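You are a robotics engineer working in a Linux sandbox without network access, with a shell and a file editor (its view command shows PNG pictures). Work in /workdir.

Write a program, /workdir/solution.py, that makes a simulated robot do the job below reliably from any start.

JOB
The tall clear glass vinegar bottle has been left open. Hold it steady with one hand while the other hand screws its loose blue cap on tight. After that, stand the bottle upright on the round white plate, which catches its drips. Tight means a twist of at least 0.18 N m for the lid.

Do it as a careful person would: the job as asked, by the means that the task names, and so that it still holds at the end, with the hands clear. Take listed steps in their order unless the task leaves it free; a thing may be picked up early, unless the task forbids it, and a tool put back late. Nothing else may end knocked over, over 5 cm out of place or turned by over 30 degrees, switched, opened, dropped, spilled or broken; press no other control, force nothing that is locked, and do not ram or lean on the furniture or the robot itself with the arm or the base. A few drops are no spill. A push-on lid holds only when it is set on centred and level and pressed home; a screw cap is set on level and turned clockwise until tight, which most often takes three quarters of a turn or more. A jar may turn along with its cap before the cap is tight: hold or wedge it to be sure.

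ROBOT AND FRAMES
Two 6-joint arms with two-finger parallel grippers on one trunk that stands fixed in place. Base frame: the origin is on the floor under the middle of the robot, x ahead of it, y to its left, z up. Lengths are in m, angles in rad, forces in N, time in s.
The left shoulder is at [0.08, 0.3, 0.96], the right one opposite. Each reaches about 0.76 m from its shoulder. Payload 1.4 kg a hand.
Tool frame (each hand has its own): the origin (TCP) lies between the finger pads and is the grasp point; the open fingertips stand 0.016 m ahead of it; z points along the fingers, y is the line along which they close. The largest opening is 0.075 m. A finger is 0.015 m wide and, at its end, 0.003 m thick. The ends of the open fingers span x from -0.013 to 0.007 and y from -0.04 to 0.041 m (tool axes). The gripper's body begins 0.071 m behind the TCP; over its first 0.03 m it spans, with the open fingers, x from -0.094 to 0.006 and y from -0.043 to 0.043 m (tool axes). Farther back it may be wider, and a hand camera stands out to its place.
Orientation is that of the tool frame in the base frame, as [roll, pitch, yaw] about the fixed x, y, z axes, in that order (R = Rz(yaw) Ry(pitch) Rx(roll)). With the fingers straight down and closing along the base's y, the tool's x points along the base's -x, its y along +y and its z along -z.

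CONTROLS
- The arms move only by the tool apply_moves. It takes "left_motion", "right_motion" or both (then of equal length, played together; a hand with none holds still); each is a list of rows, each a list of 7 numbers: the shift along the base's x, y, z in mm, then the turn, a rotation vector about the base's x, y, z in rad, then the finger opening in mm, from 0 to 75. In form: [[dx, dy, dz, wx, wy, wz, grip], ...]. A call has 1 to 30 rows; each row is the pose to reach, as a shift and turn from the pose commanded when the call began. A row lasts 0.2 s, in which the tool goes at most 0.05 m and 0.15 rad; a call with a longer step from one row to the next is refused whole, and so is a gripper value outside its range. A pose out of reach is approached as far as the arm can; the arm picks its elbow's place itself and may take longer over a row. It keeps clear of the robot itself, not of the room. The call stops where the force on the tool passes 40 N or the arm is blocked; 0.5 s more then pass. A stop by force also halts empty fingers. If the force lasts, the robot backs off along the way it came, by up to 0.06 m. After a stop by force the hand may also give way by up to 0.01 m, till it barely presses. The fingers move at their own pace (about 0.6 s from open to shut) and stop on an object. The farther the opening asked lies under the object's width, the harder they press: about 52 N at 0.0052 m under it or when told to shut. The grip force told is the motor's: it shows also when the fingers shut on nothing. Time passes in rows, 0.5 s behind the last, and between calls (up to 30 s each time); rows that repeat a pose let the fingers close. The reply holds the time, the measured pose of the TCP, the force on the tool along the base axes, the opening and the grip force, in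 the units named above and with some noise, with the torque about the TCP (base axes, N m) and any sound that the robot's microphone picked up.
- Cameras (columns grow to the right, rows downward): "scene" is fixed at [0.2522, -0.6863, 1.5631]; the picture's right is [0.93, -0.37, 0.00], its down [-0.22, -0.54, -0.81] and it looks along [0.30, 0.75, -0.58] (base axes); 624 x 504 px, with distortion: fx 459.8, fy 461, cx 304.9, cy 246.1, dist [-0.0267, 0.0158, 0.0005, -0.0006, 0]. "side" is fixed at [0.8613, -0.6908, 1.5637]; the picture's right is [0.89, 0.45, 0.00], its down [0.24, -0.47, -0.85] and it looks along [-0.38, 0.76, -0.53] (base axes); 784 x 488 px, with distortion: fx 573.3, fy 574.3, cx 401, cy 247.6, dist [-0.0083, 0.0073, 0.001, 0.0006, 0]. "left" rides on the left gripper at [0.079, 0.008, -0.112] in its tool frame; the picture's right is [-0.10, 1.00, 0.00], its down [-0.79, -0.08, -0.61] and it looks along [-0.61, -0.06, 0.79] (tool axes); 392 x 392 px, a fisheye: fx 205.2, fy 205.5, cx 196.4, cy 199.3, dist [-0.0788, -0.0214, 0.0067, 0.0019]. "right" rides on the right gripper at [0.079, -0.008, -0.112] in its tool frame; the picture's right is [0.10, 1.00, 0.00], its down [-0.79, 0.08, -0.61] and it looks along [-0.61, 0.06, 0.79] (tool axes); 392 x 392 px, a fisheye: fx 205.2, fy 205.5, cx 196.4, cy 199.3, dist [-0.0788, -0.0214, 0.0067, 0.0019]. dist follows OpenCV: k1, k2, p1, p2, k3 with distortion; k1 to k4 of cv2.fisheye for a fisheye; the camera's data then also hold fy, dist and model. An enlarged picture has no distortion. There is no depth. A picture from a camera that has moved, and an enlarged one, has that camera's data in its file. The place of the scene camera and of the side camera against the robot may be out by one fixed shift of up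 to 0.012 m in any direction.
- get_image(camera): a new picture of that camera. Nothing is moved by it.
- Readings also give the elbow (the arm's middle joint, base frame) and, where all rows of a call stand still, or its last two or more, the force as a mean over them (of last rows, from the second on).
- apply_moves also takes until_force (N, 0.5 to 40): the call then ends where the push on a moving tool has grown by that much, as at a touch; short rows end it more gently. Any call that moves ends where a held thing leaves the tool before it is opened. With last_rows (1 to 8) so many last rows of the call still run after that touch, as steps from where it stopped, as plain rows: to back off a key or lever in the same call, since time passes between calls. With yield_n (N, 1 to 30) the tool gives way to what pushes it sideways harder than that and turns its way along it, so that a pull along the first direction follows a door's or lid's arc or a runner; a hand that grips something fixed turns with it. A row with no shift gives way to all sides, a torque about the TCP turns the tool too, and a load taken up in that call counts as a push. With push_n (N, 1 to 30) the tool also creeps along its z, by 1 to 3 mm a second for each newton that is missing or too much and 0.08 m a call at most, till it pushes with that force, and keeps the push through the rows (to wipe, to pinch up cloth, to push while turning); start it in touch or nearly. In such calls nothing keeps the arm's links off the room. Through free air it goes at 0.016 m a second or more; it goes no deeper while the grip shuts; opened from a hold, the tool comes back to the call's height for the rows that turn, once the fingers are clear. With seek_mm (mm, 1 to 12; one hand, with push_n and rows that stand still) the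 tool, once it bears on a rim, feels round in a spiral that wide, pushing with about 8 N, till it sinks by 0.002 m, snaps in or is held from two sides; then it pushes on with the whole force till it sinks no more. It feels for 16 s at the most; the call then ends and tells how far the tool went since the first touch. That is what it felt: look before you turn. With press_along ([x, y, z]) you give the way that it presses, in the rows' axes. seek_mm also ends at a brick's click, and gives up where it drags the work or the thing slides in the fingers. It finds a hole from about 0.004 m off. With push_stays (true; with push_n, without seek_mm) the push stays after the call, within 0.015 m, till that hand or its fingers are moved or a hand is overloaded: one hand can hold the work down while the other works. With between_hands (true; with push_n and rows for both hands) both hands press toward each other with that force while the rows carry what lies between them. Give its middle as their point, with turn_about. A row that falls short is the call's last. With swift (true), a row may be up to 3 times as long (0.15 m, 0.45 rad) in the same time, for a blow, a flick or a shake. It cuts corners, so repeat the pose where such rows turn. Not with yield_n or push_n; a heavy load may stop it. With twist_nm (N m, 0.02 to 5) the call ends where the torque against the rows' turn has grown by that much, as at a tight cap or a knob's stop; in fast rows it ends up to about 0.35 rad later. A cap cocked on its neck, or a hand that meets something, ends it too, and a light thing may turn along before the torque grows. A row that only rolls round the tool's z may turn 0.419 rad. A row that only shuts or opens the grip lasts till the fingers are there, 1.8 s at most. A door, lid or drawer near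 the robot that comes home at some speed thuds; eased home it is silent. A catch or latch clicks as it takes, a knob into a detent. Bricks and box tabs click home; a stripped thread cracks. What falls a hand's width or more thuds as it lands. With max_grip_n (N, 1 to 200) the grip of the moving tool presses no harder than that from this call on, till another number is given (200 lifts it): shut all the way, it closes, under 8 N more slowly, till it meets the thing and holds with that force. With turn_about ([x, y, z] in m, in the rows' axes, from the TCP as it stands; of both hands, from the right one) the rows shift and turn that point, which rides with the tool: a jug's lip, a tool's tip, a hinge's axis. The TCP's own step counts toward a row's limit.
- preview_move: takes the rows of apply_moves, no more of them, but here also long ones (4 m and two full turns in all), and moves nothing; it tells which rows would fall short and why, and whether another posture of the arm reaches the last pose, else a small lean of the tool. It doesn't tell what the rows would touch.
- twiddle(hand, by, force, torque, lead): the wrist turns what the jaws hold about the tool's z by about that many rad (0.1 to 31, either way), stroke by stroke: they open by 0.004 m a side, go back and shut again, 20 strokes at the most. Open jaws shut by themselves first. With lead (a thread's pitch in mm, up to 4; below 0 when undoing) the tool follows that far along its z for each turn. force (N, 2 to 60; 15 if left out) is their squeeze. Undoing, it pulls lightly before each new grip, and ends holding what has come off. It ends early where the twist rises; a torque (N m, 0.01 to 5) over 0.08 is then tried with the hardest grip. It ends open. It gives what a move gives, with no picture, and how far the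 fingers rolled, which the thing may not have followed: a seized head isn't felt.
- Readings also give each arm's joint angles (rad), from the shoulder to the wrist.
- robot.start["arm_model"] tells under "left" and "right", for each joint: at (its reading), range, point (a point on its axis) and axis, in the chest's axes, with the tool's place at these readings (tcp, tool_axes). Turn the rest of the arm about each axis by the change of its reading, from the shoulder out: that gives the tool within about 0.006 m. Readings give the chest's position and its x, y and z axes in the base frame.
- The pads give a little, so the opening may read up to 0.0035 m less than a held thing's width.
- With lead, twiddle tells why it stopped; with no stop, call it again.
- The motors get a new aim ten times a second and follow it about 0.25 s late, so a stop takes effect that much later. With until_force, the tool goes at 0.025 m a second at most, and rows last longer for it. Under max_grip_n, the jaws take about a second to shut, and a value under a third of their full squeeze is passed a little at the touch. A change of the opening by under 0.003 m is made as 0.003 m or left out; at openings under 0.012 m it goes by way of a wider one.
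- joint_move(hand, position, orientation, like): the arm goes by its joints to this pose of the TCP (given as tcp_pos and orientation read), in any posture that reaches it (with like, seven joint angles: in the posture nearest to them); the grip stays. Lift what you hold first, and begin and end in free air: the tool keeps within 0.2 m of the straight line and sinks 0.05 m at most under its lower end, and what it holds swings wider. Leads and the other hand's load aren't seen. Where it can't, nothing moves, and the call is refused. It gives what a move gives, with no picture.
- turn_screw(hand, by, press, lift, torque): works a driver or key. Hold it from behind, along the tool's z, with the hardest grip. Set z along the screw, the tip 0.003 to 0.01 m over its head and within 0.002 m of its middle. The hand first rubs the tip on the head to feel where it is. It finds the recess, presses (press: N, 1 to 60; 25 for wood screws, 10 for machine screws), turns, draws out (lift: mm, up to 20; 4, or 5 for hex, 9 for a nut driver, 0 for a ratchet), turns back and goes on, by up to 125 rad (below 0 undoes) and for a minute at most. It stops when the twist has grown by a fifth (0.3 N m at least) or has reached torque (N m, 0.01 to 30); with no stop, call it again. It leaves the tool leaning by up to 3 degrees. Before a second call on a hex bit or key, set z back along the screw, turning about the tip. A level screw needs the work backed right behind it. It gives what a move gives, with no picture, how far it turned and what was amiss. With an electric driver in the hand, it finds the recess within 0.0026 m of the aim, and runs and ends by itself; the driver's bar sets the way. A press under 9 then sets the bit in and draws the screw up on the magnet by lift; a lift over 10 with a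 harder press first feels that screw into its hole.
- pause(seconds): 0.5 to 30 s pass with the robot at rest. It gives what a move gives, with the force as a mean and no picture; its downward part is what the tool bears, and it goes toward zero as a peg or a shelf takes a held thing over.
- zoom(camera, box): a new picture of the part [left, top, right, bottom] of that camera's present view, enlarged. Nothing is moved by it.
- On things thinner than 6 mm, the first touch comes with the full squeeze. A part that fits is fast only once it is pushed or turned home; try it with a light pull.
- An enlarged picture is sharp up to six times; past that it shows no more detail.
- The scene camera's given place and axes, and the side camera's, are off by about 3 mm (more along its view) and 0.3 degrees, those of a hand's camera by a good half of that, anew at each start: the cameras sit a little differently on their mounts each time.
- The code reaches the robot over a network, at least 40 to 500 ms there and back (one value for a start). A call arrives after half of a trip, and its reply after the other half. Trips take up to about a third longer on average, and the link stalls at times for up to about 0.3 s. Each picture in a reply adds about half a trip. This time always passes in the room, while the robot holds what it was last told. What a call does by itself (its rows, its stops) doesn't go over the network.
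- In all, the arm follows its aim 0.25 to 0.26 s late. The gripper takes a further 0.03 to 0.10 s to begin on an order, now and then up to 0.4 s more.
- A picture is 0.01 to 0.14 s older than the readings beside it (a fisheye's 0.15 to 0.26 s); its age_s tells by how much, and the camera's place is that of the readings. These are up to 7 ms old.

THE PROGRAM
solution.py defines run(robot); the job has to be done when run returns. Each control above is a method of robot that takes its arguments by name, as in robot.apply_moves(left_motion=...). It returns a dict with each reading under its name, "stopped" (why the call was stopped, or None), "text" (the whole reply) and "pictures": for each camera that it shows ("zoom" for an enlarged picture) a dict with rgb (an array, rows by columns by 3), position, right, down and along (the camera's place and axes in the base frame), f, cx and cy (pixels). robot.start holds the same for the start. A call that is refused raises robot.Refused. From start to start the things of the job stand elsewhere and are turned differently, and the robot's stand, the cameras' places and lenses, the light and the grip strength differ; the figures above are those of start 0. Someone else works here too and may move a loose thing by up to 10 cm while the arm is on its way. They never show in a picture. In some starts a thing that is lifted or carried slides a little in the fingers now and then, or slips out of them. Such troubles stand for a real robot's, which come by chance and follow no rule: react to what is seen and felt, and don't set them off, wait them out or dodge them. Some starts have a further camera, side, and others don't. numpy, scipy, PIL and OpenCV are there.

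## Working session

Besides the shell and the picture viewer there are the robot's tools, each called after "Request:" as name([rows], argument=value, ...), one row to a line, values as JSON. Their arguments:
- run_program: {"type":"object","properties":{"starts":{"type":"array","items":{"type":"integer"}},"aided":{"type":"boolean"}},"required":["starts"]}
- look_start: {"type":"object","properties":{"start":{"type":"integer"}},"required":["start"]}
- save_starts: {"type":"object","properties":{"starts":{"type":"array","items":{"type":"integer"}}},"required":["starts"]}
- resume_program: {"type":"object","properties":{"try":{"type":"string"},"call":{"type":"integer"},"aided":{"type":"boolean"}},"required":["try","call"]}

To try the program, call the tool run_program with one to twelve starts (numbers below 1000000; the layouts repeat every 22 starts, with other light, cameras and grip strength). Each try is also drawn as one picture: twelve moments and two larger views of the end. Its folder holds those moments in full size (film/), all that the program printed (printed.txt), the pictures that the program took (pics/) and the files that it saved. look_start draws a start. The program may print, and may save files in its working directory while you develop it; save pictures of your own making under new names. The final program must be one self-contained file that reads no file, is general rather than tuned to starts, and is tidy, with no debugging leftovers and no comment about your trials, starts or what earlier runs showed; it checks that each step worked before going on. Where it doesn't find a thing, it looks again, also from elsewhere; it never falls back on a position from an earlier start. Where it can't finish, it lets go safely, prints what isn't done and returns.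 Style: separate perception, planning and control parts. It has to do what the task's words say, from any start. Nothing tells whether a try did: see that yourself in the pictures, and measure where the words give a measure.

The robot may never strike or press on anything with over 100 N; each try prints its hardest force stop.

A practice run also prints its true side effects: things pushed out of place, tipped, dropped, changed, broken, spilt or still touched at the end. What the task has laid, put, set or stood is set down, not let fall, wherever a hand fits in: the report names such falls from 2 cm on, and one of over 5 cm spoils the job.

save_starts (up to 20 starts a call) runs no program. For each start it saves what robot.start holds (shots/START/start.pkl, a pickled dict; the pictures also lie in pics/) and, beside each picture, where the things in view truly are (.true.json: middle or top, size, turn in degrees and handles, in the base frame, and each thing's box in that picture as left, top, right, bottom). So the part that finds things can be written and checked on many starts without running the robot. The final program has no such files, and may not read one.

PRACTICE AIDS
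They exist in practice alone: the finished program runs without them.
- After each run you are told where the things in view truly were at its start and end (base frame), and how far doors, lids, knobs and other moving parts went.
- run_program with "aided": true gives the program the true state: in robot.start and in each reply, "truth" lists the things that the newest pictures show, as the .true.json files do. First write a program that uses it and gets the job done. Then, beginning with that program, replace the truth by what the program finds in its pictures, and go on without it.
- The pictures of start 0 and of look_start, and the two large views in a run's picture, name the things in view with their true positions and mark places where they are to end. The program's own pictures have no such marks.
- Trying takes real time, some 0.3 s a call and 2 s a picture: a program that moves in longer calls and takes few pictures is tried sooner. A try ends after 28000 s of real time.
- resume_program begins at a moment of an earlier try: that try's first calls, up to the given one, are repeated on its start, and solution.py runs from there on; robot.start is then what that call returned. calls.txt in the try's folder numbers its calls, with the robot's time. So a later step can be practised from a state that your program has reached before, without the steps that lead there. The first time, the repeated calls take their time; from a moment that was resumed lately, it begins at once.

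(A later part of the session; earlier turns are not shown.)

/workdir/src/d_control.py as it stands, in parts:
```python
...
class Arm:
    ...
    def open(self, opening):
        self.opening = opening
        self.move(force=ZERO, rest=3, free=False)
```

Request:
run_program(starts=[221], aided=true)

```text
start 221: the program ran to its end; ended at 451 s after 324 calls; force stops 2, the hardest at 40 N; side effects: none; picture: runs/036_start221/film.png
truly, at the start (base frame, m): vinegar bottle middle [0.685, -0.051, 1.026], turned 15.0 degrees; side plate middle [0.689, 0.167, 0.92], turned 27.0 degrees; lid middle [0.69, -0.18, 0.919], turned -90.0 degrees
truly, at the end (base frame, m): vinegar bottle middle [0.692, 0.165, 1.033], turned 9.0 degrees; side plate middle [0.689, 0.167, 0.92], turned 27.0 degrees; lid middle [0.692, 0.165, 1.144], turned 72.0 degrees
truly, parts that move: right hot plate heat dial turns from 210 (shut) to 0 (open) degrees: 210 at the start, 210 to 210 on the way, 210 at the end; left hot plate heat dial turns from 210 (shut) to 0 (open) degrees: 210 at the start, 210 to 210 on the way, 210 at the end
Setback: the left hand stopped in row 6 (left hand): the held thing left the tool; the commanded pose is now the measured one.
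Setback: the right hand stopped in row 5 (right hand): the force on the tool passed its limit at 40 N (the readings are from after the stop); the commanded pose is now the measured one.
Setback: the right hand stopped in row 2 (right hand): the force on the tool passed its limit at 40 N (the readings are from after the stop); the commanded pose is now the measured one.
Setback: the left hand stopped in row 7 (left hand): the held thing left the tool; the commanded pose is now the measured one.
Done: the cap resisted a twist of 0.48 N m; the bottle stands on the plate.
```

```bash
cd /workdir/runs/036_start221 && grep -v "^\s*$" log.txt | cut -c1-260 | sed -n 1,175p
```

```text
[2 0s] find scene plate [0.6945 0.1648 0.913 ] lean [-0.1  0.3] q 1.00 off [ 54.5 144.8   3. ] err [ 5.5 -2.2  3. ]
[4 0s] find scene bottle [ 0.6892 -0.0546  0.9145] lean [0.1 0.4] q 0.81 off [ 49.2 -74.6   4.5] err [ 4.2 -3.6  4.5]
[6 0s] find scene cap [ 0.6959 -0.1814  0.9139] lean [-0.1  0.2] q 1.00 off [  55.9 -201.4    3.9] err [ 5.9 -1.4  3.9]
[8 0s] find side plate [0.6904 0.1672 0.9058] lean [ 0.5 -0.1] q 1.00 off [ 50.4 147.2  -4.2] err [ 1.4  0.2 -4.2]
[10 0s] find side bottle [ 0.6912 -0.0552  0.9128] lean [-0.2  0.2] q 0.77 off [ 51.2 -75.2   2.8] err [ 6.2 -4.2  2.8]
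[12 0s] find side cap [ 0.6945 -0.182   0.9115] lean [ 0. -0.] q 1.00 off [  54.5 -202.     1.5] err [ 4.5 -2.   1.5]
[20 17s] ready 0.9122952739677843 0.5800000000000003 {'bottle': array([ 0.6889, -0.0542,  0.9123]), 'plate': array([0.6931, 0.164 , 0.9123]), 'cap': array([ 0.6946, -0.182 ,  0.9123])} [array([-0.6,  0.2, -1.9]), array([ 0.6, -0.2,  1.9])]
[21 17s] find scene cap [ 0.6951 -0.1813  0.9123] lean [-0.1  0.1] q 1.00 off [0.5 0.7 0. ] err [ 5.1 -1.3  2.3]
[23 17s] find right cap [ 0.6965 -0.1953  0.9456] lean [-3.6 -0.7] q 1.00 off [  1.4 -14.   33.3] err [  6.5 -15.3  35.6]
[23 17s]    learn misfit [  0.8 -14.1  33.2] [-3.6 -0.7] offsets [ 0.1  0.2  0.2  2.4  0.  -0.5] foot [ 0.6924 -0.1831  0.9136]
[26 23s] find right cap [ 0.6813 -0.1765  0.9203] lean [-2.4 -1.7] q 0.97 off [-11.1   6.6   6.6] err [-8.7  3.5 10.3]
[26 23s]    learn misfit [-11.5   6.4   6.6] [-2.4 -1.7] offsets [-0.1  0.6  0.3  2.  -0.4 -1.1] foot [ 0.685  -0.182   0.9153]
[28 26s] find right cap [ 0.6865 -0.179   0.9221] lean [-2.2 -0.6] q 0.90 off [1.5 3.1 6.8] err [-3.5  1.  12.1]
[28 26s]    learn misfit [1.2 3.  6.8] [-2.2 -0.6] offsets [-0.2  1.   0.4  2.1 -0.1 -1.2] foot [ 0.6854 -0.1805  0.9161]
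[28 26s] steep 16.0 46.0 [ 0.6205 -0.28    0.9178] bias [-9.5  1.5  0. ]
[32 33s] pinch 0.0308 16.9
[39 42s] find right cap [ 0.6184 -0.2856  0.9116] lean [-2.1 -0.6] q 0.89 off [-2.  -5.6 -4.5] err [-9.6 -5.6  1.6]
[39 42s]    learn misfit [-2.3 -5.7 -4.5] [-2.1 -0.6] offsets [-0.   1.   0.2  2.   0.4 -1.3] foot [ 0.6195 -0.2816  0.9148]
[40 42s] find scene bottle [ 0.6884 -0.0546  0.913 ] lean [0.1 0.4] q 0.80 off [-0.5 -0.4  0.7] err [ 3.4 -3.6  3. ]
[41 42s] glimpse scene 1.0 [0.1 0.1 0. ]
[43 47s] find left bottle [ 0.6918 -0.0673  0.9633] lean [-6.8  1.8] q 0.75 off [  2.9 -13.1  51. ] err [  6.8 -16.3  53.3]
[43 47s]    learn misfit [-10.6  -9.5  50.1] [-6.8  1.8] offsets [ 0.1  0.5  0.2  5.5  1.8 -1.3] foot [ 0.6824 -0.0522  0.9134]
[45 49s] find left bottle [ 0.6766 -0.0492  0.9161] lean [-0.6  0.1] q 0.86 off [-5.8  3.   2.6] err [-8.4  1.8  6.1]
[45 49s]    learn misfit [-7.   3.3  2.6] [-0.6  0.1] offsets [ 0.1  0.6  0.2  5.6  2.2 -1.5] foot [ 0.6791 -0.0497  0.9136]
[47 52s] find left bottle [ 0.6716 -0.0521  0.9158] lean [ 0.5 -0.4] q 0.83 off [-7.4 -2.4  2.2] err [-13.4  -1.1   5.8]
[47 52s]    learn misfit [-6.4 -3.2  2.2] [ 0.5 -0.4] offsets [ 0.3  0.7  0.2  5.3  1.7 -1.4] foot [ 0.6762 -0.0508  0.9146]
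[49 54s] bottle in hand [-3.5 -1.5 31.2] [ 0.1 -0.5] 0.91 foot [ 0.6719 -0.0522  0.9159] true [ 0.685 -0.051  0.91 ] 0
[51 56s] bottle in hand [ 1.6 -0.3 -4.5] [-0.1 -0.3] 0.88 foot [ 0.6714 -0.0523  0.9157] true [ 0.685 -0.051  0.91 ] 0
[53 60s] bottle in hand [ 2.7 -2.1 -4.7] [-0.2 -0.4] 0.86 foot [ 0.6705 -0.0535  0.9156] true [ 0.684 -0.052  0.91 ] 0
[53 60s] clasp -42.0 84.0 0.0643 58.1 tilt 84.08026991055662 -0.10116326040567003 bias [-15.4   2.4   0. ]
[53 60s] work spot [ 0.6176 -0.08    0.9156] [ 0.6705 -0.0535  0.9156]
[54 60s] bottle in hand [ 2.7 -2.1 -4.6] [-0.2 -0.4] 0.85 foot [ 0.6706 -0.0536  0.9156] true [ 0.684 -0.052  0.91 ] 0
[55 63s] STOPPED stopped in row 6 (left hand): the held thing left the tool; the commanded pose is now the measured one | 0.0304 49.5 0.0556 0.0 st position: [-0.0, -0.0, 0.9599] / chest axes: [[1.0, 0.0, 0.0], [0.0, 1.0, 0.0], [0.0, 0.0, 1.0]] / stopped in ro
[56 64s] stayed [ 0.  -0.1  1.5]
[56 64s] SETBACK File "solution.py", line 1333, in hover
    self.move(self.placing(foot, heading), self.pivot, self.weight * UP, [risen],
    ~~~~~~~~~^^^^^^^^^^^^^^^^^^^^^^^^^^^^^^^^^^^^^^^^^^^^^^^^^^^^^^^^^^^^^^^^^^^^
              speed=0.07, turning=0.25, ease=True, free=False)
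              ^^^^^^^^^^^^^^^^^^^^^^^^^^^^^^^^^^^^^^^^^^^^^^^^
  File "solution.py", line 1128, in move
    raise (Blocked if "blocked" in stopped else Setback)(f"the {self.side} hand {stopped}")
<run_path>.Setback: the left hand stopped in row 6 (left hand): the held thing left the tool; the commanded pose is now the measured one
[59 71s] let go 0.0284 [  1.7 220.8  -0. ]
[64 82s] find scene cap [ 0.6337 -0.2812  0.912 ] lean [-0.1  0.1] q 1.00 off [ 4.7  2.3 -0.3] err [ 5.7 -1.2  2. ]
[65 82s] find right cap [ 0.6208 -0.2874  0.918 ] lean [-1.6 -0.4] q 1.00 off [-3.2 -7.6  3.2] err [-7.2 -7.4  8. ]
[65 82s]    learn misfit [-3.4 -7.6  3.2] [-1.6 -0.4] offsets [-0.   1.   0.2  2.1  0.6 -1.5] foot [ 0.6225 -0.2818  0.9145]
[66 82s] find scene bottle [ 0.682 -0.053  0.913] lean [0.2 0.2] q 0.78 off [-12.    7.    0.7] err [ 3. -3.  3.]
[67 82s] glimpse scene 1.0 [ 0. -0.  0.]
[69 87s] find left bottle [ 0.6721 -0.0494  0.9133] lean [-0.5 -0. ] q 0.83 off [ 5.   0.8 -1.4] err [-6.9  0.6  3.3]
[69 87s]    learn misfit [ 3.9  0.8 -1.4] [-0.5 -0. ] offsets [ 0.3  0.7  0.2  5.4  1.5 -1.5] foot [ 0.6685 -0.0503  0.9143]
[71 90s] find left bottle [ 0.6684 -0.0519  0.914 ] lean [-0.3  0.3] q 0.82 off [-0.1 -1.6 -0.3] err [-10.6  -1.9   4. ]
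[71 90s]    learn misfit [-0.7 -1.1 -0.3] [-0.3  0.3] offsets [ 0.4  0.7  0.2  5.6  1.5 -1.5] foot [ 0.6681 -0.0506  0.914 ]
[73 92s] find left bottle [ 0.6657 -0.0512  0.9147] lean [ 0.2 -0. ] q 0.80 off [-2.4 -0.6  0.7] err [-13.3  -1.2   4.7]
[73 92s]    learn misfit [-2.  -0.6  0.7] [ 0.2 -0. ] offsets [ 0.4  0.7  0.2  5.5  1.4 -1.4] foot [ 0.6671 -0.0507  0.9142]
[75 94s] bottle in hand [-3.3 -1.5 31.7] [-0.2 -0.2] 0.91 foot [ 0.6653 -0.0514  0.9149] true [ 0.679 -0.05   0.91 ] 0
[77 96s] bottle in hand [ 1.1 -0.8 -3.3] [ 0.  -0.4] 0.91 foot [ 0.665  -0.0516  0.9149] true [ 0.679 -0.05   0.91 ] 0
[79 100s] bottle in hand [ 0.9 -2.5 -3.1] [-0.2 -0.5] 0.89 foot [ 0.6644 -0.0524  0.915 ] true [ 0.679 -0.051  0.91 ] 0
[79 100s] clasp -46.0 84.0 0.0644 58.0 tilt 83.90722816601628 -0.2273640528353127 bias [-16.2   1.7   0. ]
[79 100s] work spot [ 0.6168 -0.065   0.915 ] [ 0.6644 -0.0524  0.915 ]
[80 100s] bottle in hand [ 0.9 -2.5 -3.1] [-0.2 -0.5] 0.89 foot [ 0.6644 -0.0524  0.9149] true [ 0.679 -0.051  0.91 ] 0
[81 103s] carry [-0.2 -0.9  4.5] 4.0 lead [-0.9 -0.5 43.5] [-1.8 -8.8 75.6] 14.4
[82 103s] bottle in hand [ 1.3 -1.9 -3.8] [-0.8 -0.4] 0.89 foot [ 0.6642 -0.0523  0.9342] true [ 0.678 -0.052  0.926] 0
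[83 107s] STOPPED stopped in row 9 (left hand): the arm was blocked; the commanded pose is now the measured one | 0.0644 58.4 0.0556 0.0 tion: [-0.0, -0.0, 0.9599] / chest axes: [[1.0, 0.0, 0.0], [0.0, 1.0, 0.0], [0.0, 0.0, 1.0]] / stops so far: 1 / stopped in
[84 108s] stayed [-0.1  0.  -0.1]
[86 110s] bottle in hand [ 0.  -2.6 -2.7] [ 1.1 -1.4] 0.84 foot [ 0.617  -0.0661  0.9163] true [ 0.631 -0.065  0.91 ] 1
[86 110s] SANK [  0.3  -1.1 -13.6]
[89 112s] bottle in hand [ 1.1 -2.6 -3.5] [-0.  -0.5] 0.88 foot [ 0.617  -0.0667  0.915 ] true [ 0.632 -0.066  0.91 ] 0
[89 112s] down [-0.1 -0.6  0. ]
[91 115s] released 0.87 0.2 0
[94 118s] bottle in hand [-4.3 -0.8 -4.1] [-0.1 -0.4] 0.89 foot [ 0.6163 -0.0671  0.9171] true [ 0.632 -0.066  0.91 ] 0
[96 121s] bottle in hand [-3.5 -2.5 -4.4] [-0.3 -0.3] 0.88 foot [ 0.6152 -0.0677  0.9168] true [ 0.631 -0.066  0.91 ] 0
[96 121s] clasp -50 84 0.0644 57.5 tilt 83.85422062832261 -0.05132668903281967 bias [-16.2   1.7   0. ]
[100 125s] find right cap [ 0.6169 -0.2787  0.9142] lean [-2.2 -1.3] q 0.93 off [-5.6  3.1 -0.3] err [-11.1   1.3   4.2]
[100 125s]    learn misfit [-5.9  2.9 -0.3] [-2.2 -1.3] offsets [-0.1  1.1  0.1  2.3  0.5 -1.8] foot [ 0.6181 -0.2804  0.9143]
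[103 128s] find right cap [ 0.616  -0.2787  0.9124] lean [-2.2 -1.3] q 0.82 off [-2.1  1.6 -1.9] err [-12.    1.3   2.4]
[103 128s]    learn misfit [-2.4  1.4 -1.9] [-2.2 -1.3] offsets [-0.1  1.1 -0.1  2.4  0.6 -2.1] foot [ 0.6165 -0.2797  0.9137]
[108 138s] pinch 0.0302 16.7
[110 140s] in hand [14.4 -0.7 -5.6] 83.3 [-1.9 -0.5] 0.86 0.0302
[112 144s] ring 0.9
[112 144s]    learn misfit [ 9.4  4.2 -2.6] [-0.8 -1.3] offsets [-0.2  0.9 -0.1  2.6  0.9 -2.1] foot [ 0.6206 -0.0638  0.9139]
[114 147s] ring 0.0
[115 147s] ring 0.9
[115 147s]    learn misfit [ 4.5  0.3 38.3] [-4.9 -0.7] offsets [-0.2  3.2 -0.3  4.8  1.  -1.8] foot [ 0.6271 -0.0627  0.9147]
[115 147s] in hand [ 19.5  -3.3 -13.2] 83.0 [ 1.4 -0.8] 0.8 0.0293
[115 147s]   cap - mouth [-7.  -9.7 -2.2] true [-5. -6. -0.] 1 0
[116 150s] STOPPED stopped in row 5 (right hand): the force on the tool passed its limit at 40 N (the readings are from after the stop); the commanded pose is now the measured one | 0.0643 57.5 0.0292 16.4 ]] / stops so far: 2, the hardest at 40 N / stopped in
[117 151s] stayed [-0.8 -0.1  6. ]
[117 151s] SETBACK ~~^^
  File "solution.py", line 1599, in set_cap_on
    mouth = self.centre_cap(mouth, allowance)
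  File "solution.py", line 1587, in centre_cap
    self.move(goal, self.pivot, via=risen, speed=0.03, rest=1)
    ~~~~~~~~~^^^^^^^^^^^^^^^^^^^^^^^^^^^^^^^^^^^^^^^^^^^^^^^^^
  File "solution.py", line 1128, in move
    raise (Blocked if "blocked" in stopped else Setback)(f"the {self.side} hand {stopped}")
<run_path>.Setback: the right hand stopped in row 5 (right hand): the force on the tool passed its limit at 40 N (the readings are from after the stop); the commanded pose is now the measured one
[124 167s] find scene cap [ 0.6116 -0.2808  0.9119] lean [-0.1  0.1] q 1.00 off [-25.6  -0.3  -0.4] err [ 5.6 -0.8  1.9]
[125 167s] find right cap [ 0.5823 -0.2789  0.888 ] lean [ 3.1 -1.5] q 1.00 off [-11.3   0.1 -26.7] err [-23.7   1.1 -22. ]
[125 167s]    learn misfit [-10.8  -0.2 -26.7] [ 3.1 -1.5] offsets [-0.2  3.3 -0.5  3.5  1.5 -2.2] foot [ 0.5932 -0.279   0.9145]
[126 167s] glimpse scene 0.33 [ 0.  -0.4  0. ]
[130 172s] find right cap [ 0.5913 -0.2764  0.895 ] lean [ 0.6 -0.9] q 0.93 off [ -1.9   2.6 -19.4] err [-14.7   3.6 -15. ]
[130 172s]    learn misfit [ -1.8   2.4 -19.4] [ 0.6 -0.9] offsets [-0.2  2.9 -1.   2.5  1.1 -2.1] foot [ 0.598  -0.2782  0.9134]
[133 175s] find right cap [ 0.5973 -0.2777  0.9034] lean [-1. -1.] q 0.86 off [ -0.7   0.5 -10. ] err [-8.7  2.3 -6.6]
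[133 175s]    learn misfit [ -0.8   0.3 -10. ] [-1. -1.] offsets [-0.2  2.5 -1.2  2.4  1.  -2.2] foot [ 0.5988 -0.2783  0.9125]
[138 186s] pinch 0.0302 17.0
[140 188s] in hand [15.5 -0.6 -8.3] 82.1 [-3.1 -0.8] 0.86 0.0299
[142 192s] ring 0.91
[142 192s]    learn misfit [ 7.8  3.3 -5.9] [-0.5 -1. ] offsets [-0.2  2.2 -1.4  2.5  1.3 -2.2] foot [ 0.6247 -0.0625  0.9128]
[144 195s] ring 0.4
[145 195s] ring 0.95
[145 195s]    learn misfit [ 4.5  0.1 14.8] [-2.4 -0.8] offsets [-0.2  3.1 -1.5  3.5  1.1 -1.9] foot [ 0.6288 -0.0621  0.9129]
[145 195s] in hand [26.6 -1.8 -8.5] 82.9 [ 0.5 -0.9] 0.86 0.0299
[145 195s]   cap - mouth [-7.7 -2.3  7.6] true [-7.  1. 15.] 2 0
[147 199s] STOPPED stopped in row 2 (right hand): the force on the tool passed its limit at 40 N (the readings are from after the stop); the commanded pose is now the measured one | 0.0643 57.9 0.0299 17.3 ]] / stops so far: 3, the hardest at 40 N / stopped in
[148 200s] stayed [-1.9 -0.6  5.9]
[148 200s] SETBACK n()
    ~~~~~~~~~~~~~~~~^^
  File "solution.py", line 1599, in set_cap_on
    mouth = self.centre_cap(mouth, allowance)
  File "solution.py", line 1589, in centre_cap
    self.move(goal, self.pivot, speed=0.03, rest=1)
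    ~~~~~~~~~^^^^^^^^^^^^^^^^^^^^^^^^^^^^^^^^^^^^^^
  File "solution.py", line 1128, in move
    raise (Blocked if "blocked" in stopped else Setback)(f"the {self.side} hand {stopped}")
<run_path>.Setback: the right hand stopped in row 2 (right hand): the force on the tool passed its limit at 40 N (the readings are from after the stop); the commanded pose is now the measured one
[155 216s] find scene cap [ 0.6298 -0.2875  0.9119] lean [-0.1  0.2] q 1.00 off [15.1 -6.8 -0.4] err [ 5.8 -0.5  1.9]
[156 216s] find right cap [ 0.6153 -0.2889  0.9105] lean [-0.2 -1. ] q 1.00 off [-1.8 -4.  -2.4] err [-8.7 -1.9  0.5]
[156 216s]    learn misfit [-1.8 -4.2 -2.4] [-0.2 -1. ] offsets [-0.1  3.1 -1.6  3.4  1.3 -2. ] foot [ 0.6167 -0.2859  0.9128]
[157 216s] glimpse scene 0.32 [0.4 0.1 0. ]
[161 221s] find right cap [ 0.6157 -0.2836  0.9052] lean [-0.6 -1.2] q 0.95 off [-1.   2.3 -7.6] err [-8.3  3.4 -4.8]
[161 221s]    learn misfit [-1.1  2.1 -7.6] [-0.6 -1.2] offsets [-0.1  3.  -1.8  3.1  1.1 -2.2] foot [ 0.618  -0.2852  0.9124]
[163 224s] find right cap [ 0.6164 -0.2844  0.9053] lean [ 2.9 -0.5] q 0.78 off [-1.5  0.8 -7.1] err [-7.6  2.6 -4.7]
[163 224s]    learn misfit [-1.1  0.7 -7.1] [ 2.9 -0.5] offsets [-0.1  2.6 -1.9  2.8  1.1 -2.2] foot [ 0.6187 -0.285   0.9125]
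[168 234s] pinch 0.0301 16.3
[170 236s] in hand [16.3 -0.5 -6.5] 83.8 [-1.6 -0.4] 0.78 0.0301
[172 240s] ring 0.92
[172 240s]    learn misfit [ 5.8  2.1 -3.5] [-0.9 -1. ] offsets [-0.2  2.4 -2.   3.   1.3 -2.2] foot [ 0.625  -0.063   0.9126]
[174 243s] ring 0.96
[174 243s]    learn misfit [ 1.4  0.5 15.8] [-3.2 -1.9] offsets [-0.2  3.5 -2.1  3.8  1.2 -2.1] foot [ 0.6277 -0.0623  0.9122]
[174 243s] in hand [15.3 -1.4 -6.9] 83.0 [ 1.  -1.2] 0.98 0.0301
[174 243s]   cap - mouth [-2.4 -1.3  9.1] true [-2.  1. 17.] 2 0
[177 246s] ring 0.0
[178 246s] ring 0.95
[178 246s]    learn misfit [ -0.8  -0.3 -11.3] [ 0.7 -1.6] offsets [-0.2  2.9 -2.2  3.9  1.4 -2.1] foot [ 0.6255 -0.0627  0.9126]
[178 246s] in hand [16.3 -1.1 -6.7] 83.6 [-0.1 -0.1] 0.95 0.0301
[178 246s]   cap - mouth [ 1.2  1.1 16.3] true [ 1.  3. 17.] 1 0
[180 248s] ring 0.88
[180 248s]    learn misfit [-1.3 -1.7 -7.1] [ 0.5 -0.7] offsets [-0.2  2.8 -2.5  3.9  1.4 -2.1] foot [ 0.6247 -0.0632  0.9128]
[180 248s] in hand [17.5 -1.8 -6.7] 83.7 [-0.2 -0.3] 0.9 0.0301
[180 248s]   cap - mouth [1.3 1.2 4.4] true [2. 2. 4.] 1 0
[183 252s] ring 0.85
[183 252s]    learn misfit [-0.3 -2.5 -4.7] [ 0.1 -1.1] offsets [-0.2  2.7 -2.6  3.8  1.4 -2.2] foot [ 0.6245 -0.0637  0.9127]
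[183 252s] in hand [16.3 -1.3 -6.9] 83.5 [-0.2 -0.3] 0.88 0.0301
[183 252s]   cap - mouth [-1.9  0.8  9.8] true [-2.  2. 10.] 1 0
[185 254s] ring 0.88
[185 254s]    learn misfit [ 0.  -2.4 -3.3] [-0.1 -0.9] offsets [-0.1  2.7 -2.7  3.9  1.5 -2.2] foot [ 0.6242 -0.0641  0.9126]
[185 254s] in hand [16.6 -1.  -6.6] 83.5 [ 0.3 -0.1] 0.87 0.0301
[185 254s]   cap - mouth [-1.3  0.9  3.8] true [-1.  2.  3.] 2 0
[188 257s] ring 0.88
[188 257s]    learn misfit [-0.1 -1.9 -1. ] [-0.2 -0.7] offsets [-0.1  2.7 -2.7  3.9  1.4 -2.2] foot [ 0.6242 -0.0644  0.9126]
[188 257s] in hand [16.6 -1.2 -6.8] 83.5 [ 0.4 -0.3] 0.86 0.0301
[188 257s]   cap - mouth [ 2.  -0.4 -0.3] true [ 3.  1. -1.] 2 0
[190 258s] ring 0.89
[190 258s]    learn misfit [-0.4 -1.4 -0.6] [-0.3 -0.8] offsets [-0.1  2.7 -2.8  4.   1.4 -2.3] foot [ 0.6241 -0.0645  0.9125]
[190 258s] in hand [16.4 -1.3 -6.9] 83.5 [ 0.5 -0.4] 0.85 0.0301
[190 258s]   cap - mouth [ 0.3 -0.4  3.7] true [1. 1. 3.] 2 0
[193 262s] ring 0.76
[193 262s]    learn misfit [ 0.2 -1.3 -1.8] [ 0.6 -0.3] offsets [-0.1  2.6 -2.8  4.   1.5 -2.3] foot [ 0.6241 -0.0647  0.9125]
[193 262s] in hand [16.7 -1.7 -6.1] 82.4 [-0.4 -1.1] 0.84 0.0301
[193 262s]   cap - mouth [ -0.2  -0.5 -11.4] true [  1.   1. -12.] 0 0
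[199 271s] stroke 48 [0.   0.05 0.09 0.12 0.04 0.04 0.02] 0.08 0.03 0.0301
[202 276s] capped neck 0.86
[202 276s]    learn misfit [-0.5 -2.1  0.6] [-0.2 -0.5] offsets [-0.1  2.6 -2.9  4.2  1.4 -2.4] foot [ 0.6239 -0.0649  0.9126]
[204 278s] capped neck 0.87
[204 278s]    learn misfit [-0.3 -1.7  1.7] [-0.2 -0.6] offsets [-0.1  2.7 -2.9  4.3  1.4 -2.5] foot [ 0.6237 -0.0651  0.9126]
```

```bash
cd /workdir/runs/036_start221 && awk '$1>=106 && $1<=200' moves.txt | cut -c1-260; ls pics | grep png | tr '\n' ' '; ls film
```

```text
106 132.8 right 3 [-0.366 -0.317 14.085  0.002 -0.025 -0.003 56.   ] -> [0.6219, -0.2779, 0.9429] [0.021, 0.553, 0.0, 2.115, -1.066, 1.515, 0.035] [3.4, 0.1, -2.7] 0.0556 0.0
107 134.1 right 3 [ 1.68  -1.082  3.723 -0.008 -0.005  0.003 56.   ] -> [0.6224, -0.2787, 0.9454] [0.017, 0.548, 0.0, 2.115, -1.068, 1.51, 0.033] [0.8, 0.1, -2.2] 0.0556 0.1
108 138.3 right 8 [ 0.  0. -0.  0.  0. -0.  0.] -> [0.622, -0.2778, 0.9468] [0.019, 0.545, 0.0, 2.115, -1.063, 1.508, 0.031] [1.3, 0.1, -0.8] 0.0302 16.7
109 140.5 right 7 [-3.415 -0.054 93.565  0.    -0.004 -0.     0.   ] -> [0.6193, -0.278, 1.038] [0.019, 0.312, 0.0, 2.012, -0.731, 1.508, 0.031] [0.6, -0.2, -2.3] 0.0302 16.8
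111 144.4 right 14 [-28.548 163.923 148.559  -0.082   0.019   1.1     0.   ] -> [0.5892, -0.1156, 1.2007] [0.075, 0.522, 0.0, 0.984, 0.197, 0.478, -0.145] [-6.9, 0.0, -4.0] 0.0292 17.6
113 147.2 right 7 [32.54  58.331 -1.801 -0.01   0.022 -0.012  0.   ] -> [0.6177, -0.0573, 1.2159] [0.187, 0.819, 0.0, 0.433, 0.407, 0.585, -0.134] [-9.7, -3.1, -5.3] 0.0293 17.0
116 150.0 right 5 [-1.297  7.656 14.808  0.01  -0.053 -0.007  0.   ] -> [0.6237, -0.053, 1.1768] [0.192, 0.86, 0.0, 0.449, 0.464, 0.592, -0.131] [6.7, 1.6, 1.9] 0.0292 16.4
118 153.6 right 9 [-31.476 -67.441  32.978  -0.01   -0.003   0.008   0.   ] -> [0.5951, -0.1189, 1.2008] [0.068, 0.691, 0.0, 0.607, 0.564, 0.471, -0.201] [10.7, 1.8, 7.4] 0.0292 16.9
119 157.0 right 13 [  27.58  -157.102 -152.703    0.095   -0.131   -1.107    0.   ] -> [0.6205, -0.2789, 1.0634] [0.016, 0.288, 0.0, 2.0, -0.759, 1.504, 0.028] [0.2, -0.2, 3.3] 0.029 17.0
120 159.9 right 11 [ 15.702   6.641 -93.038  -0.008   0.051  -0.001   0.   ] -> [0.6345, -0.272, 0.9677] [0.031, 0.525, 0.0, 2.044, -0.983, 1.52, 0.028] [-2.8, -0.4, 2.7] 0.029 17.3
121 161.7 right 5 [ 1.094  0.638  6.273  0.001 -0.013  0.004 56.   ] -> [0.6349, -0.2714, 0.9693] [0.035, 0.524, 0.0, 2.04, -0.983, 1.527, 0.026] [-2.5, -1.3, 0.2] 0.056 0.2
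122 164.3 right 9 [-74.939  -7.535  31.118  -0.003  -0.008   0.002  56.   ] -> [0.5636, -0.2766, 0.996] [0.028, 0.239, 0.0, 2.335, -0.993, 1.524, 0.026] [5.1, 0.1, -1.8] 0.056 0.0
123 167.3 right 11 [-180.441  -33.329  133.985   -0.171    0.412    0.228   56.   ] -> [0.3815, -0.3109, 1.1314] [-0.236, -0.485, 0.0, 1.958, 0.593, 1.096, -0.305] [1.5, 0.6, -2.1] 0.056 0.1
127 169.7 left 2 [ 0.57   0.661 -0.61   0.     0.003  0.003  0.   ] -> [0.6195, -0.0765, 1.0581] [0.501, 0.733, 0.0, 1.288, -0.445, 1.173, -0.063] [-0.9, 0.2, -0.1] 0.0643 57.4
128 172.3 right 9 [ 153.628   27.008 -103.704    0.105   -0.088   -0.268   56.   ] -> [0.5307, -0.2846, 1.0304] [0.017, -0.012, 0.0, 2.117, -0.201, 1.529, 0.003] [-2.5, -1.1, -0.8] 0.056 0.0
131 174.9 right 5 [ 58.096   6.694 -51.239   0.002   0.028   0.004  56.   ] -> [0.5903, -0.2798, 0.9818] [0.026, 0.279, 0.0, 1.97, -0.321, 1.531, 0.007] [-0.9, -0.9, 0.5] 0.056 0.1
134 177.4 right 4 [  5.758   2.369 -31.708   0.036  -0.316   0.007  56.   ] -> [0.6005, -0.2767, 0.9555] [0.024, 0.457, 0.0, 2.208, -1.065, 1.524, 0.035] [-1.8, 0.4, 3.0] 0.056 0.1
135 178.8 right 3 [  0.259  -1.795 -10.674  -0.006  -0.004   0.     56.   ] -> [0.6012, -0.2778, 0.9434] [0.023, 0.501, 0.0, 2.215, -1.121, 1.52, 0.035] [1.0, -0.5, 3.2] 0.056 0.0
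136 180.1 right 3 [-0.211  0.142 11.681 -0.004 -0.016 -0.004 56.   ] -> [0.5998, -0.2767, 0.9436] [0.026, 0.496, 0.0, 2.22, -1.117, 1.524, 0.033] [3.5, 0.2, -3.0] 0.056 0.0
137 181.6 right 3 [ 3.073 -1.308  5.259 -0.001 -0.011 -0.001 56.   ] -> [0.6, -0.2775, 0.9468] [0.024, 0.489, 0.0, 2.218, -1.115, 1.524, 0.033] [-0.8, -0.3, -1.7] 0.056 0.1
138 185.7 right 8 [-0.001  0.017  0.     0.     0.    -0.     0.   ] -> [0.6002, -0.2778, 0.9472] [0.024, 0.489, 0.0, 2.218, -1.115, 1.524, 0.033] [-0.5, 0.5, 0.7] 0.0302 17.0
139 188.4 right 7 [-3.822 -0.09  91.631  0.    -0.003 -0.     0.   ] -> [0.5973, -0.2788, 1.0374] [0.023, 0.241, 0.0, 2.117, -0.768, 1.522, 0.033] [0.8, 0.3, -3.8] 0.0299 16.5
141 192.2 right 13 [ -5.073 169.086 152.143  -0.074   0.025   1.071   0.   ] -> [0.5915, -0.1111, 1.2015] [0.089, 0.508, 0.0, 1.011, 0.169, 0.529, -0.122] [-6.9, 0.1, -4.4] 0.0299 17.4
143 194.9 right 7 [31.158 57.675 -3.402 -0.028  0.022 -0.017  0.   ] -> [0.6188, -0.0537, 1.2131] [0.202, 0.785, 0.0, 0.49, 0.401, 0.648, -0.131] [-11.2, -3.2, -5.2] 0.0299 16.7
146 197.6 right 3 [ 1.472  1.184 -1.503 -0.003 -0.003  0.001  0.   ] -> [0.6233, -0.052, 1.1949] [0.202, 0.831, 0.0, 0.445, 0.457, 0.649, -0.134] [-22.5, -4.9, -13.6] 0.0299 16.7
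147 198.7 right 4 [-5.699 -1.112 21.694  0.011 -0.056  0.001  0.   ] -> [0.6282, -0.052, 1.1774] [0.202, 0.864, 0.0, 0.431, 0.482, 0.648, -0.14] [-2.5, 0.6, -2.4] 0.0299 17.3
149 202.4 right 9 [-31.669 -66.038  36.127  -0.01   -0.022  -0.002   0.   ] -> [0.6027, -0.1164, 1.1939] [0.082, 0.681, 0.0, 0.641, 0.545, 0.539, -0.202] [2.7, 0.2, 0.3] 0.0299 16.6
150 206.1 right 12 [   0.94  -160.605 -167.686    0.109   -0.102   -1.068    0.   ] -> [0.5969, -0.2774, 1.0501] [0.026, 0.225, 0.0, 2.117, -0.791, 1.525, 0.028] [0.2, -0.3, 2.2] 0.0295 16.3
151 209.0 right 11 [ 12.336   3.877 -86.813  -0.009   0.078   0.      0.   ] -> [0.6089, -0.276, 0.9622] [0.033, 0.443, 0.0, 2.149, -0.962, 1.545, 0.028] [-1.3, -1.3, 3.2] 0.0295 16.4
152 210.8 right 5 [ 1.75   0.074  8.037  0.001 -0.022  0.    56.   ] -> [0.6097, -0.2755, 0.966] [0.033, 0.443, 0.0, 2.149, -0.974, 1.543, 0.026] [-2.0, 0.3, -0.4] 0.0565 0.0
153 213.4 right 9 [-73.75   -6.795  35.973  -0.001  -0.024  -0.001  56.   ] -> [0.5393, -0.2805, 0.9992] [0.028, 0.134, 0.0, 2.421, -0.955, 1.541, 0.026] [4.1, 1.0, -0.6] 0.0565 0.1
154 216.2 right 10 [-159.325  -29.667  121.23    -0.154    0.426    0.25    56.   ] -> [0.3778, -0.3123, 1.1211] [-0.239, -0.485, 0.0, 1.976, 0.613, 1.1, -0.309] [0.6, 1.9, -3.7] 0.0565 0.1
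158 218.7 left 2 [ 0.101  0.598  0.021  0.     0.    -0.002  0.   ] -> [0.6196, -0.0759, 1.0581] [0.499, 0.733, 0.0, 1.288, -0.443, 1.169, -0.063] [-0.4, 0.1, 0.0] 0.0643 58.4
159 221.4 right 10 [ 177.24    21.152 -101.84     0.089   -0.106   -0.264   56.   ] -> [0.552, -0.2913, 1.0229] [-0.003, 0.082, 0.0, 2.033, -0.188, 1.506, -0.007] [-4.3, -1.1, -1.3] 0.0565 0.0
162 223.8 right 4 [ 55.021   6.261 -42.219   0.005   0.01    0.     56.   ] -> [0.6067, -0.287, 0.9812] [0.007, 0.335, 0.0, 1.895, -0.302, 1.515, -0.002] [-6.2, -0.6, 0.7] 0.0565 0.1
164 225.8 right 4 [  5.881   3.057 -31.166   0.037  -0.316   0.009  56.   ] -> [0.617, -0.2822, 0.9555] [0.012, 0.504, 0.0, 2.133, -1.038, 1.511, 0.035] [0.1, 0.2, 2.4] 0.0565 0.0
165 227.2 right 3 [ 1.349 -3.425 -9.797 -0.008 -0.004 -0.001 56.   ] -> [0.6185, -0.2831, 0.9446] [0.007, 0.543, 0.0, 2.133, -1.084, 1.503, 0.033] [1.6, 0.2, -0.6] 0.0565 0.1
166 228.6 right 3 [ 0.422 -1.148 11.172 -0.001 -0.012 -0.002 56.   ] -> [0.6181, -0.2843, 0.9432] [0.005, 0.539, 0.0, 2.133, -1.07, 1.501, 0.033] [1.1, 0.1, -3.5] 0.0565 0.1
167 230.0 right 3 [ 0.541  0.258  4.412 -0.002 -0.013 -0.006 56.   ] -> [0.6186, -0.284, 0.9467] [0.007, 0.536, 0.0, 2.133, -1.073, 1.51, 0.033] [2.0, 1.1, -2.2] 0.0565 0.0
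168 234.2 right 8 [0. 0. 0. 0. 0. 0. 0.] -> [0.6186, -0.2845, 0.9485] [0.007, 0.534, 0.0, 2.133, -1.077, 1.508, 0.031] [1.8, 1.0, 1.0] 0.0301 16.3
169 236.3 right 7 [-1.762 -0.011 94.265  0.    -0.009 -0.     0.   ] -> [0.6168, -0.2843, 1.0386] [0.007, 0.304, 0.0, 2.026, -0.74, 1.508, 0.031] [0.0, 0.1, -3.2] 0.0301 16.8
171 240.1 right 13 [-22.352 176.098 148.171  -0.077   0.028   1.075   0.   ] -> [0.5937, -0.1104, 1.1999] [0.091, 0.508, 0.0, 1.025, 0.141, 0.534, -0.11] [-7.3, -2.0, -4.1] 0.0301 16.7
173 242.8 right 7 [30.064 54.936  2.219  0.004  0.016 -0.011  0.   ] -> [0.6215, -0.0558, 1.2041] [0.194, 0.773, 0.0, 0.557, 0.346, 0.63, -0.099] [-12.9, -2.3, -7.0] 0.0301 16.8
175 244.7 right 3 [-2.951  0.121  6.035 -0.013 -0.051 -0.005  0.   ] -> [0.6255, -0.0544, 1.1954] [0.197, 0.764, 0.0, 0.602, 0.314, 0.644, -0.12] [11.0, 1.7, 4.5] 0.0301 17.3
176 246.0 right 3 [-1.241 -0.004  2.351  0.    -0.007 -0.     0.   ] -> [0.6245, -0.0539, 1.1972] [0.199, 0.761, 0.0, 0.604, 0.314, 0.644, -0.12] [7.2, 1.1, 2.7] 0.0301 16.9
179 248.5 right 4 [ -0.457  -1.808 -14.008  -0.001   0.007  -0.004   0.   ] -> [0.6232, -0.055, 1.1847] [0.199, 0.703, 0.0, 0.761, 0.216, 0.649, -0.12] [13.4, 2.5, 6.0] 0.0301 17.3
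181 250.3 right 3 [ 1.381 -1.171 -6.713 -0.005  0.026  0.004  0.   ] -> [0.6223, -0.0557, 1.1825] [0.197, 0.7, 0.0, 0.766, 0.225, 0.648, -0.12] [-3.4, -0.3, -2.2] 0.0301 16.7
182 251.7 right 3 [ 2.04  -0.238 -4.385 -0.001  0.009  0.002  0.   ] -> [0.6212, -0.0568, 1.1876] [0.195, 0.7, 0.0, 0.747, 0.237, 0.644, -0.12] [-6.8, -0.8, -3.4] 0.0301 16.9
184 253.5 right 3 [ 3.085 -1.159 -9.675 -0.003  0.016 -0.005  0.   ] -> [0.6227, -0.0576, 1.1815] [0.194, 0.705, 0.0, 0.756, 0.241, 0.644, -0.124] [-1.8, 0.2, -0.4] 0.0301 16.8
186 255.3 right 3 [ 1.005 -1.194  4.819  0.006 -0.008 -0.002  0.   ] -> [0.6245, -0.058, 1.1808] [0.192, 0.717, 0.0, 0.733, 0.253, 0.644, -0.124] [-3.1, -0.4, -1.4] 0.0301 17.2
187 256.7 right 3 [-5.014 -1.362  9.741  0.005 -0.014  0.001  0.   ] -> [0.6257, -0.0587, 1.179] [0.19, 0.712, 0.0, 0.757, 0.225, 0.642, -0.117] [6.0, 1.8, 1.8] 0.0301 17.5
189 258.5 right 3 [-2.756  0.887  6.666 -0.002 -0.005  0.003  0.   ] -> [0.6238, -0.0584, 1.1829] [0.192, 0.709, 0.0, 0.747, 0.239, 0.644, -0.117] [4.5, 1.2, 0.5] 0.0301 16.9
191 260.7 right 5 [  0.283   0.692 -16.689  -0.001  -0.002   0.003   0.   ] -> [0.6231, -0.0579, 1.1673] [0.192, 0.674, 0.0, 0.869, 0.154, 0.642, -0.119] [8.0, 1.5, 4.2] 0.0301 16.9
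192 262.1 right 3 [  1.192  -0.109 -18.457  -0.012   0.058  -0.003   0.   ] -> [0.623, -0.0591, 1.1664] [0.19, 0.674, 0.0, 0.871, 0.157, 0.641, -0.12] [9.3, 2.0, 3.9] 0.0301 16.8
194 264.0 right 3 [-0.635 -0.162 -4.009  0.006  0.014 -0.146  0.   ] -> [0.6219, -0.0577, 1.1671] [0.222, 0.569, 0.0, 1.058, 0.038, 0.806, -0.073] [-0.9, -0.3, 0.8] 0.0301 16.9
195 265.4 right 3 [-0.095 -1.176 -1.242  0.003  0.004 -0.139  0.   ] -> [0.6224, -0.0582, 1.1682] [0.255, 0.501, 0.0, 1.171, -0.031, 0.972, -0.037] [-1.1, 0.2, -0.4] 0.0301 16.7
196 266.8 right 3 [ 0.136 -1.305 -1.045  0.002  0.003 -0.139  0.   ] -> [0.6225, -0.0594, 1.1692] [0.293, 0.449, 0.0, 1.251, -0.073, 1.147, -0.01] [7.5, 2.3, 5.6] 0.0301 16.4
197 268.1 right 3 [ 0.296 -1.424 -0.731  0.001  0.002 -0.139  0.   ] -> [0.6229, -0.06, 1.17] [0.335, 0.417, 0.0, 1.299, -0.096, 1.325, 0.012] [2.3, 0.8, 1.1] 0.0301 16.9
198 269.5 right 3 [ 0.411 -1.474 -0.278  0.001  0.001 -0.139  0.   ] -> [0.6235, -0.0611, 1.1707] [0.38, 0.4, 0.0, 1.323, -0.108, 1.508, 0.037] [8.6, 2.9, 5.4] 0.0301 16.5
199 270.9 right 3 [ 3.42  -0.125 -7.625 -0.005  0.011 -0.139  0.   ] -> [0.6236, -0.0622, 1.1694] [0.428, 0.401, 0.0, 1.321, -0.105, 1.693, 0.061] [-2.8, -1.1, 0.9] 0.0301 16.5
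200 272.6 right 5 [-0.17   1.696 24.83   0.03  -0.063  0.01  46.   ] -> [0.6234, -0.0632, 1.1672] [0.428, 0.401, 0.0, 1.328, -0.105, 1.698, 0.061] [-2.4, -1.7, -1.3] 0.0461 0.0
000_left.png 000_right.png 000_scene.png 000_side.png 001_scene.png 002_zoom.png 003_scene.png 004_zoom.png 005_scene.png 006_zoom.png 007_side.png 008_zoom.png 009_side.png 010_zoom.png 011_side.png 012_zoom.png 013_scene.png 014_side.png 021_scene.png 022_side.png 023_zoom.png 024_zoom.png 025_zoom.png 028_zoom.png 029_zoom.png 031_zoom.png 044_zoom.png 045_zoom.png 046_zoom.png 047_zoom.png 050_left.png 052_left.png 054_left.png 057_left.png 059_left.png 062_left.png 063_left.png 076_zoom.png 077_zoom.png 079_zoom.png 080_zoom.png 082_left.png 085_left.png 087_left.png 089_left.png 092_left.png 094_left.png 095_left.png 098_left.png 103_left.png 106_left.png 108_left.png 112_left.png 114_left.png 118_zoom.png 119_zoom.png 121_zoom.png 122_zoom.png 131_zoom.png 133_zoom.png 135_right.png 136_right.png 148_zoom.png 149_zoom.png 150_zoom.png 153_zoom.png 154_zoom.png 156_zoom.png 157_zoom.png 166_zoom.png 168_zoom.png 170_zoom.png 171_right.png 183_zoom.png 184_zoom.png 185_zoom.png 188_zoom.png 189_zoom.png 192_zoom.png 200_zoom.png 202_zoom.png 204_zoom.png 207_zoom.png 208_zoom.png 211_zoom.png 214_zoom.png 216_zoom.png 219_zoom.png 221_zoom.png 225_zoom.png 235_zoom.png 237_zoom.png 239_zoom.png 250_zoom.png 252_zoom.png 263_zoom.png 274_zoom.png 276_zoom.png 278_zoom.png 289_zoom.png 303_zoom.png 305_zoom.png 307_zoom.png 312_zoom.png 313_zoom.png 314_zoom.png 315_left.png 324_zoom.png 325_zoom.png 326_zoom.png 328_zoom.png 329_zoom.png 330_zoom.png 332_left.png 334_left.png 336_left.png 338_left.png 340_left.png 342_left.png 343_zoom.png 344_zoom.png 345_zoom.png 346_left.png 351_left.png 353_left.png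 354_zoom.png 355_zoom.png 356_zoom.png 359_left.png 361_left.png 365_zoom.png 366_zoom.png 00_0s.png
01_7s.png
02_23s.png
03_59s.png
04_82s.png
05_109s.png
06_140s.png
07_177s.png
08_222s.png
09_307s.png
10_383s.png
11_451s.png
```

```bash
cd /workdir && cat > dev/t_221.py <<'EOF'
import pickle, sys, numpy as np
from scipy.spatial.transform import Rotation as R
np.set_printoptions(precision=1, suppress=True, linewidth=200)
L = pickle.load(open(sys.argv[1] + '/log.pkl', 'rb'))
ref = None
for e in L:
    if e['cam'] != 'right': continue
    o, A = e['mount']
    if ref is None: ref = (o, A)
    lid = e['truth'].get('lid')
    print(e['n'], 'mount', (o - ref[0]) * 1000, np.degrees(R.from_matrix(A @ ref[1].T).as_rotvec()), 'age', e['pic'].get('age_s'), 'joints', np.degrees(e['joints']), 'lid', lid and lid['centre'], lid and lid.get('tilt'))
EOF
python3 dev/t_221.py runs/036_start221 | sed -n 1,32p; sed -n 109,120p runs/036_start221/calls.txt;  sed -n 141,149p runs/036_start221/calls.txt
```

```text
22 mount [0. 0. 0.] [-0.  0.  0.] age 0.21 joints [-13.9 -24.3  98.3  52.6  28.1 -19.4] lid [0.69, -0.18, 0.919] 0
23 mount [0.1 0.  0.1] [-0.  0.  0.] age 0.209 joints [-13.9 -24.3  98.3  52.6  28.1 -19.4] lid [0.69, -0.18, 0.919] 0
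25 mount [-0.1 -0.4 -0.1] [-0.  0.  0.] age 0.207 joints [ 8.7 36.4 48.8 43.9  5.1 -4.3] lid [0.69, -0.18, 0.919] 0
26 mount [-0.  -0.3  0. ] [-0.  0.  0.] age 0.206 joints [ 8.7 36.4 48.8 43.9  5.1 -4.3] lid [0.69, -0.18, 0.919] 0
28 mount [-3.2 -0.5 -1.1] [ 0.  -0.6 -0. ] age 0.209 joints [10.  53.2 28.5 50.2  4.9 -3.3] lid [0.69, -0.18, 0.919] 0
38 mount [-0.3 -0.2 -0. ] [-0.1  0.   0. ] age 0.199 joints [ -1.1  29.3  65.2  37.5  12.2 -11.4] lid [0.628, -0.28, 0.919] 0
39 mount [-0.3 -0.2 -0. ] [-0.1  0.   0. ] age 0.209 joints [ -1.1  29.3  65.2  37.5  12.2 -11.4] lid [0.628, -0.28, 0.919] 0
65 mount [ 0.1 -0.3 -0.2] [-0.1 -0.1  0. ] age 0.196 joints [-12.8 -25.8  99.5  49.3  26.8 -18.1] lid [0.628, -0.28, 0.919] 0
99 mount [ 0.8 -0.2  0.6] [-0.1  0.1  0. ] age 0.211 joints [-0.1  8.7 99.1  4.2  4.2 -0.7] lid [0.628, -0.28, 0.919] 0
100 mount [ 0.8 -0.3  0.5] [-0.1  0.1  0. ] age 0.187 joints [-0.1  8.7 99.1  4.2  4.2 -0.7] lid [0.628, -0.28, 0.919] 0
102 mount [-0.2 -0.  -0. ] [-0.1  0.   0. ] age 0.186 joints [ 1.  20.8 91.6 -0.8  2.8  0.1] lid [0.628, -0.28, 0.919] 0
103 mount [-0.2 -0.  -0. ] [-0.1  0.   0. ] age 0.199 joints [ 1.  20.8 91.6 -0.8  2.8  0.1] lid [0.628, -0.28, 0.919] 0
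110 mount [ 0.3 -0.2  0.3] [-0.1 -0.1  0. ] age 0.186 joints [  1.1  17.9 101.6 -28.2   3.5   1.8] lid [0.626, -0.28, 1.01] 0
112 mount [ 0.1 -0.9 -0.1] [-0.2  0.   0.1] age 0.188 joints [ 4.3 29.8 42.9 24.9 62.5 -8.3] lid [0.596, -0.129, 1.18] 3
114 mount [-9.  -1.1 -0.7] [ 0.1 -1.  -1.4] age 0.212 joints [10.6 46.6 11.7 36.6 56.5 -7.7] lid [0.625, -0.071, 1.152] 2
115 mount [ 1.8 -1.8  0.6] [-0.1  0.   0. ] age 0.198 joints [10.6 46.6 11.7 36.6 56.5 -7.7] lid [0.625, -0.072, 1.152] 1
125 mount [ 0.1 -0.6  0. ] [-0.1 -0.   0. ] age 0.204 joints [-13.5 -27.9  98.7  47.7  27.2 -17.5] lid [0.606, -0.28, 0.919] 0
129 mount [ 0.2  0.1 -0. ] [-0.  -0.1  0. ] age 0.194 joints [  1.   -0.6 107.6   2.2   2.5   0.2] lid [0.606, -0.28, 0.919] 0
130 mount [ 0.2  0.2 -0. ] [-0.  -0.1  0. ] age 0.193 joints [  1.   -0.6 107.6   2.2   2.5   0.2] lid [0.606, -0.28, 0.919] 0
132 mount [0.3 0.2 0.4] [-0.1 -0.1  0. ] age 0.202 joints [ 1.4 15.9 99.2 -4.7  2.4  0.3] lid [0.606, -0.28, 0.919] 0
133 mount [0.3 0.2 0.5] [-0.1 -0.1  0. ] age 0.198 joints [ 1.4 15.9 99.2 -4.7  2.4  0.3] lid [0.606, -0.28, 0.919] 0
140 mount [0.2 0.1 0.2] [-0. -0.  0.] age 0.198 joints [  1.2  13.8 107.6 -30.3   2.9   1.9] lid [0.601, -0.28, 1.009] 2
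142 mount [ 0.4 -0.6 -0.1] [-0.1 -0.   0.1] age 0.2 joints [ 5.1 29.1 44.1 23.5 59.7 -7. ] lid [0.599, -0.121, 1.18] 2
144 mount [ 7.6  0.2 -0.3] [-0.2  1.   1.4] age 0.191 joints [11.6 44.7 14.9 36.4 52.9 -7.5] lid [0.626, -0.065, 1.153] 4
145 mount [ 8.2  0.6 -0.9] [-0.3  1.2  1.6] age 0.187 joints [11.6 44.7 14.9 36.4 52.9 -7.5] lid [0.623, -0.065, 1.168] 2
156 mount [-0.2 -0.4  0.1] [-0.  0.  0.] age 0.21 joints [-13.8 -27.9  99.6  48.8  27.1 -17.7] lid [0.624, -0.287, 0.919] 0
160 mount [ 0.1 -0.2 -0.1] [-0.1  0.   0. ] age 0.213 joints [ -0.2   4.7 102.9   2.7   3.7  -0.4] lid [0.624, -0.287, 0.919] 0
161 mount [-0.1 -0.2 -0. ] [-0.1  0.   0. ] age 0.212 joints [ -0.2   4.7 102.9   2.7   3.7  -0.4] lid [0.624, -0.287, 0.919] 0
163 mount [ 0. -0. -0.] [-0.1 -0.   0. ] age 0.185 joints [ 0.4 19.2 94.9 -3.6  3.2 -0. ] lid [0.624, -0.287, 0.919] 0
170 mount [ 0.1 -0.   0.2] [-0.1 -0.   0.1] age 0.206 joints [  0.4  17.4 102.4 -28.8   3.6   1.8] lid [0.622, -0.285, 1.009] 0
172 mount [ 0.3 -1.  -0.6] [-0.1  0.   0. ] age 0.212 joints [ 5.2 29.1 45.1 21.6 59.4 -6.2] lid [0.602, -0.119, 1.177] 1
174 mount [-0.8 -0.9 -0.4] [-0.1 -0.1 -0.1] age 0.203 joints [11.1 44.1 18.5 33.3 53.9 -5.7] lid [0.628, -0.065, 1.17] 2
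109 140.5 s apply_moves
110 140.7 s zoom
111 144.4 s apply_moves
112 144.8 s zoom
113 147.2 s apply_moves
114 147.5 s get_image
115 147.9 s get_image
116 150.0 s apply_moves
117 150.9 s joint_move
118 153.6 s apply_moves
119 157.0 s apply_moves
120 159.9 s apply_moves
141 192.2 s apply_moves
142 192.5 s zoom
143 194.9 s apply_moves
144 195.2 s zoom
145 195.6 s get_image
146 197.6 s apply_moves
147 198.7 s apply_moves
148 199.7 s joint_move
149 202.4 s apply_moves
```

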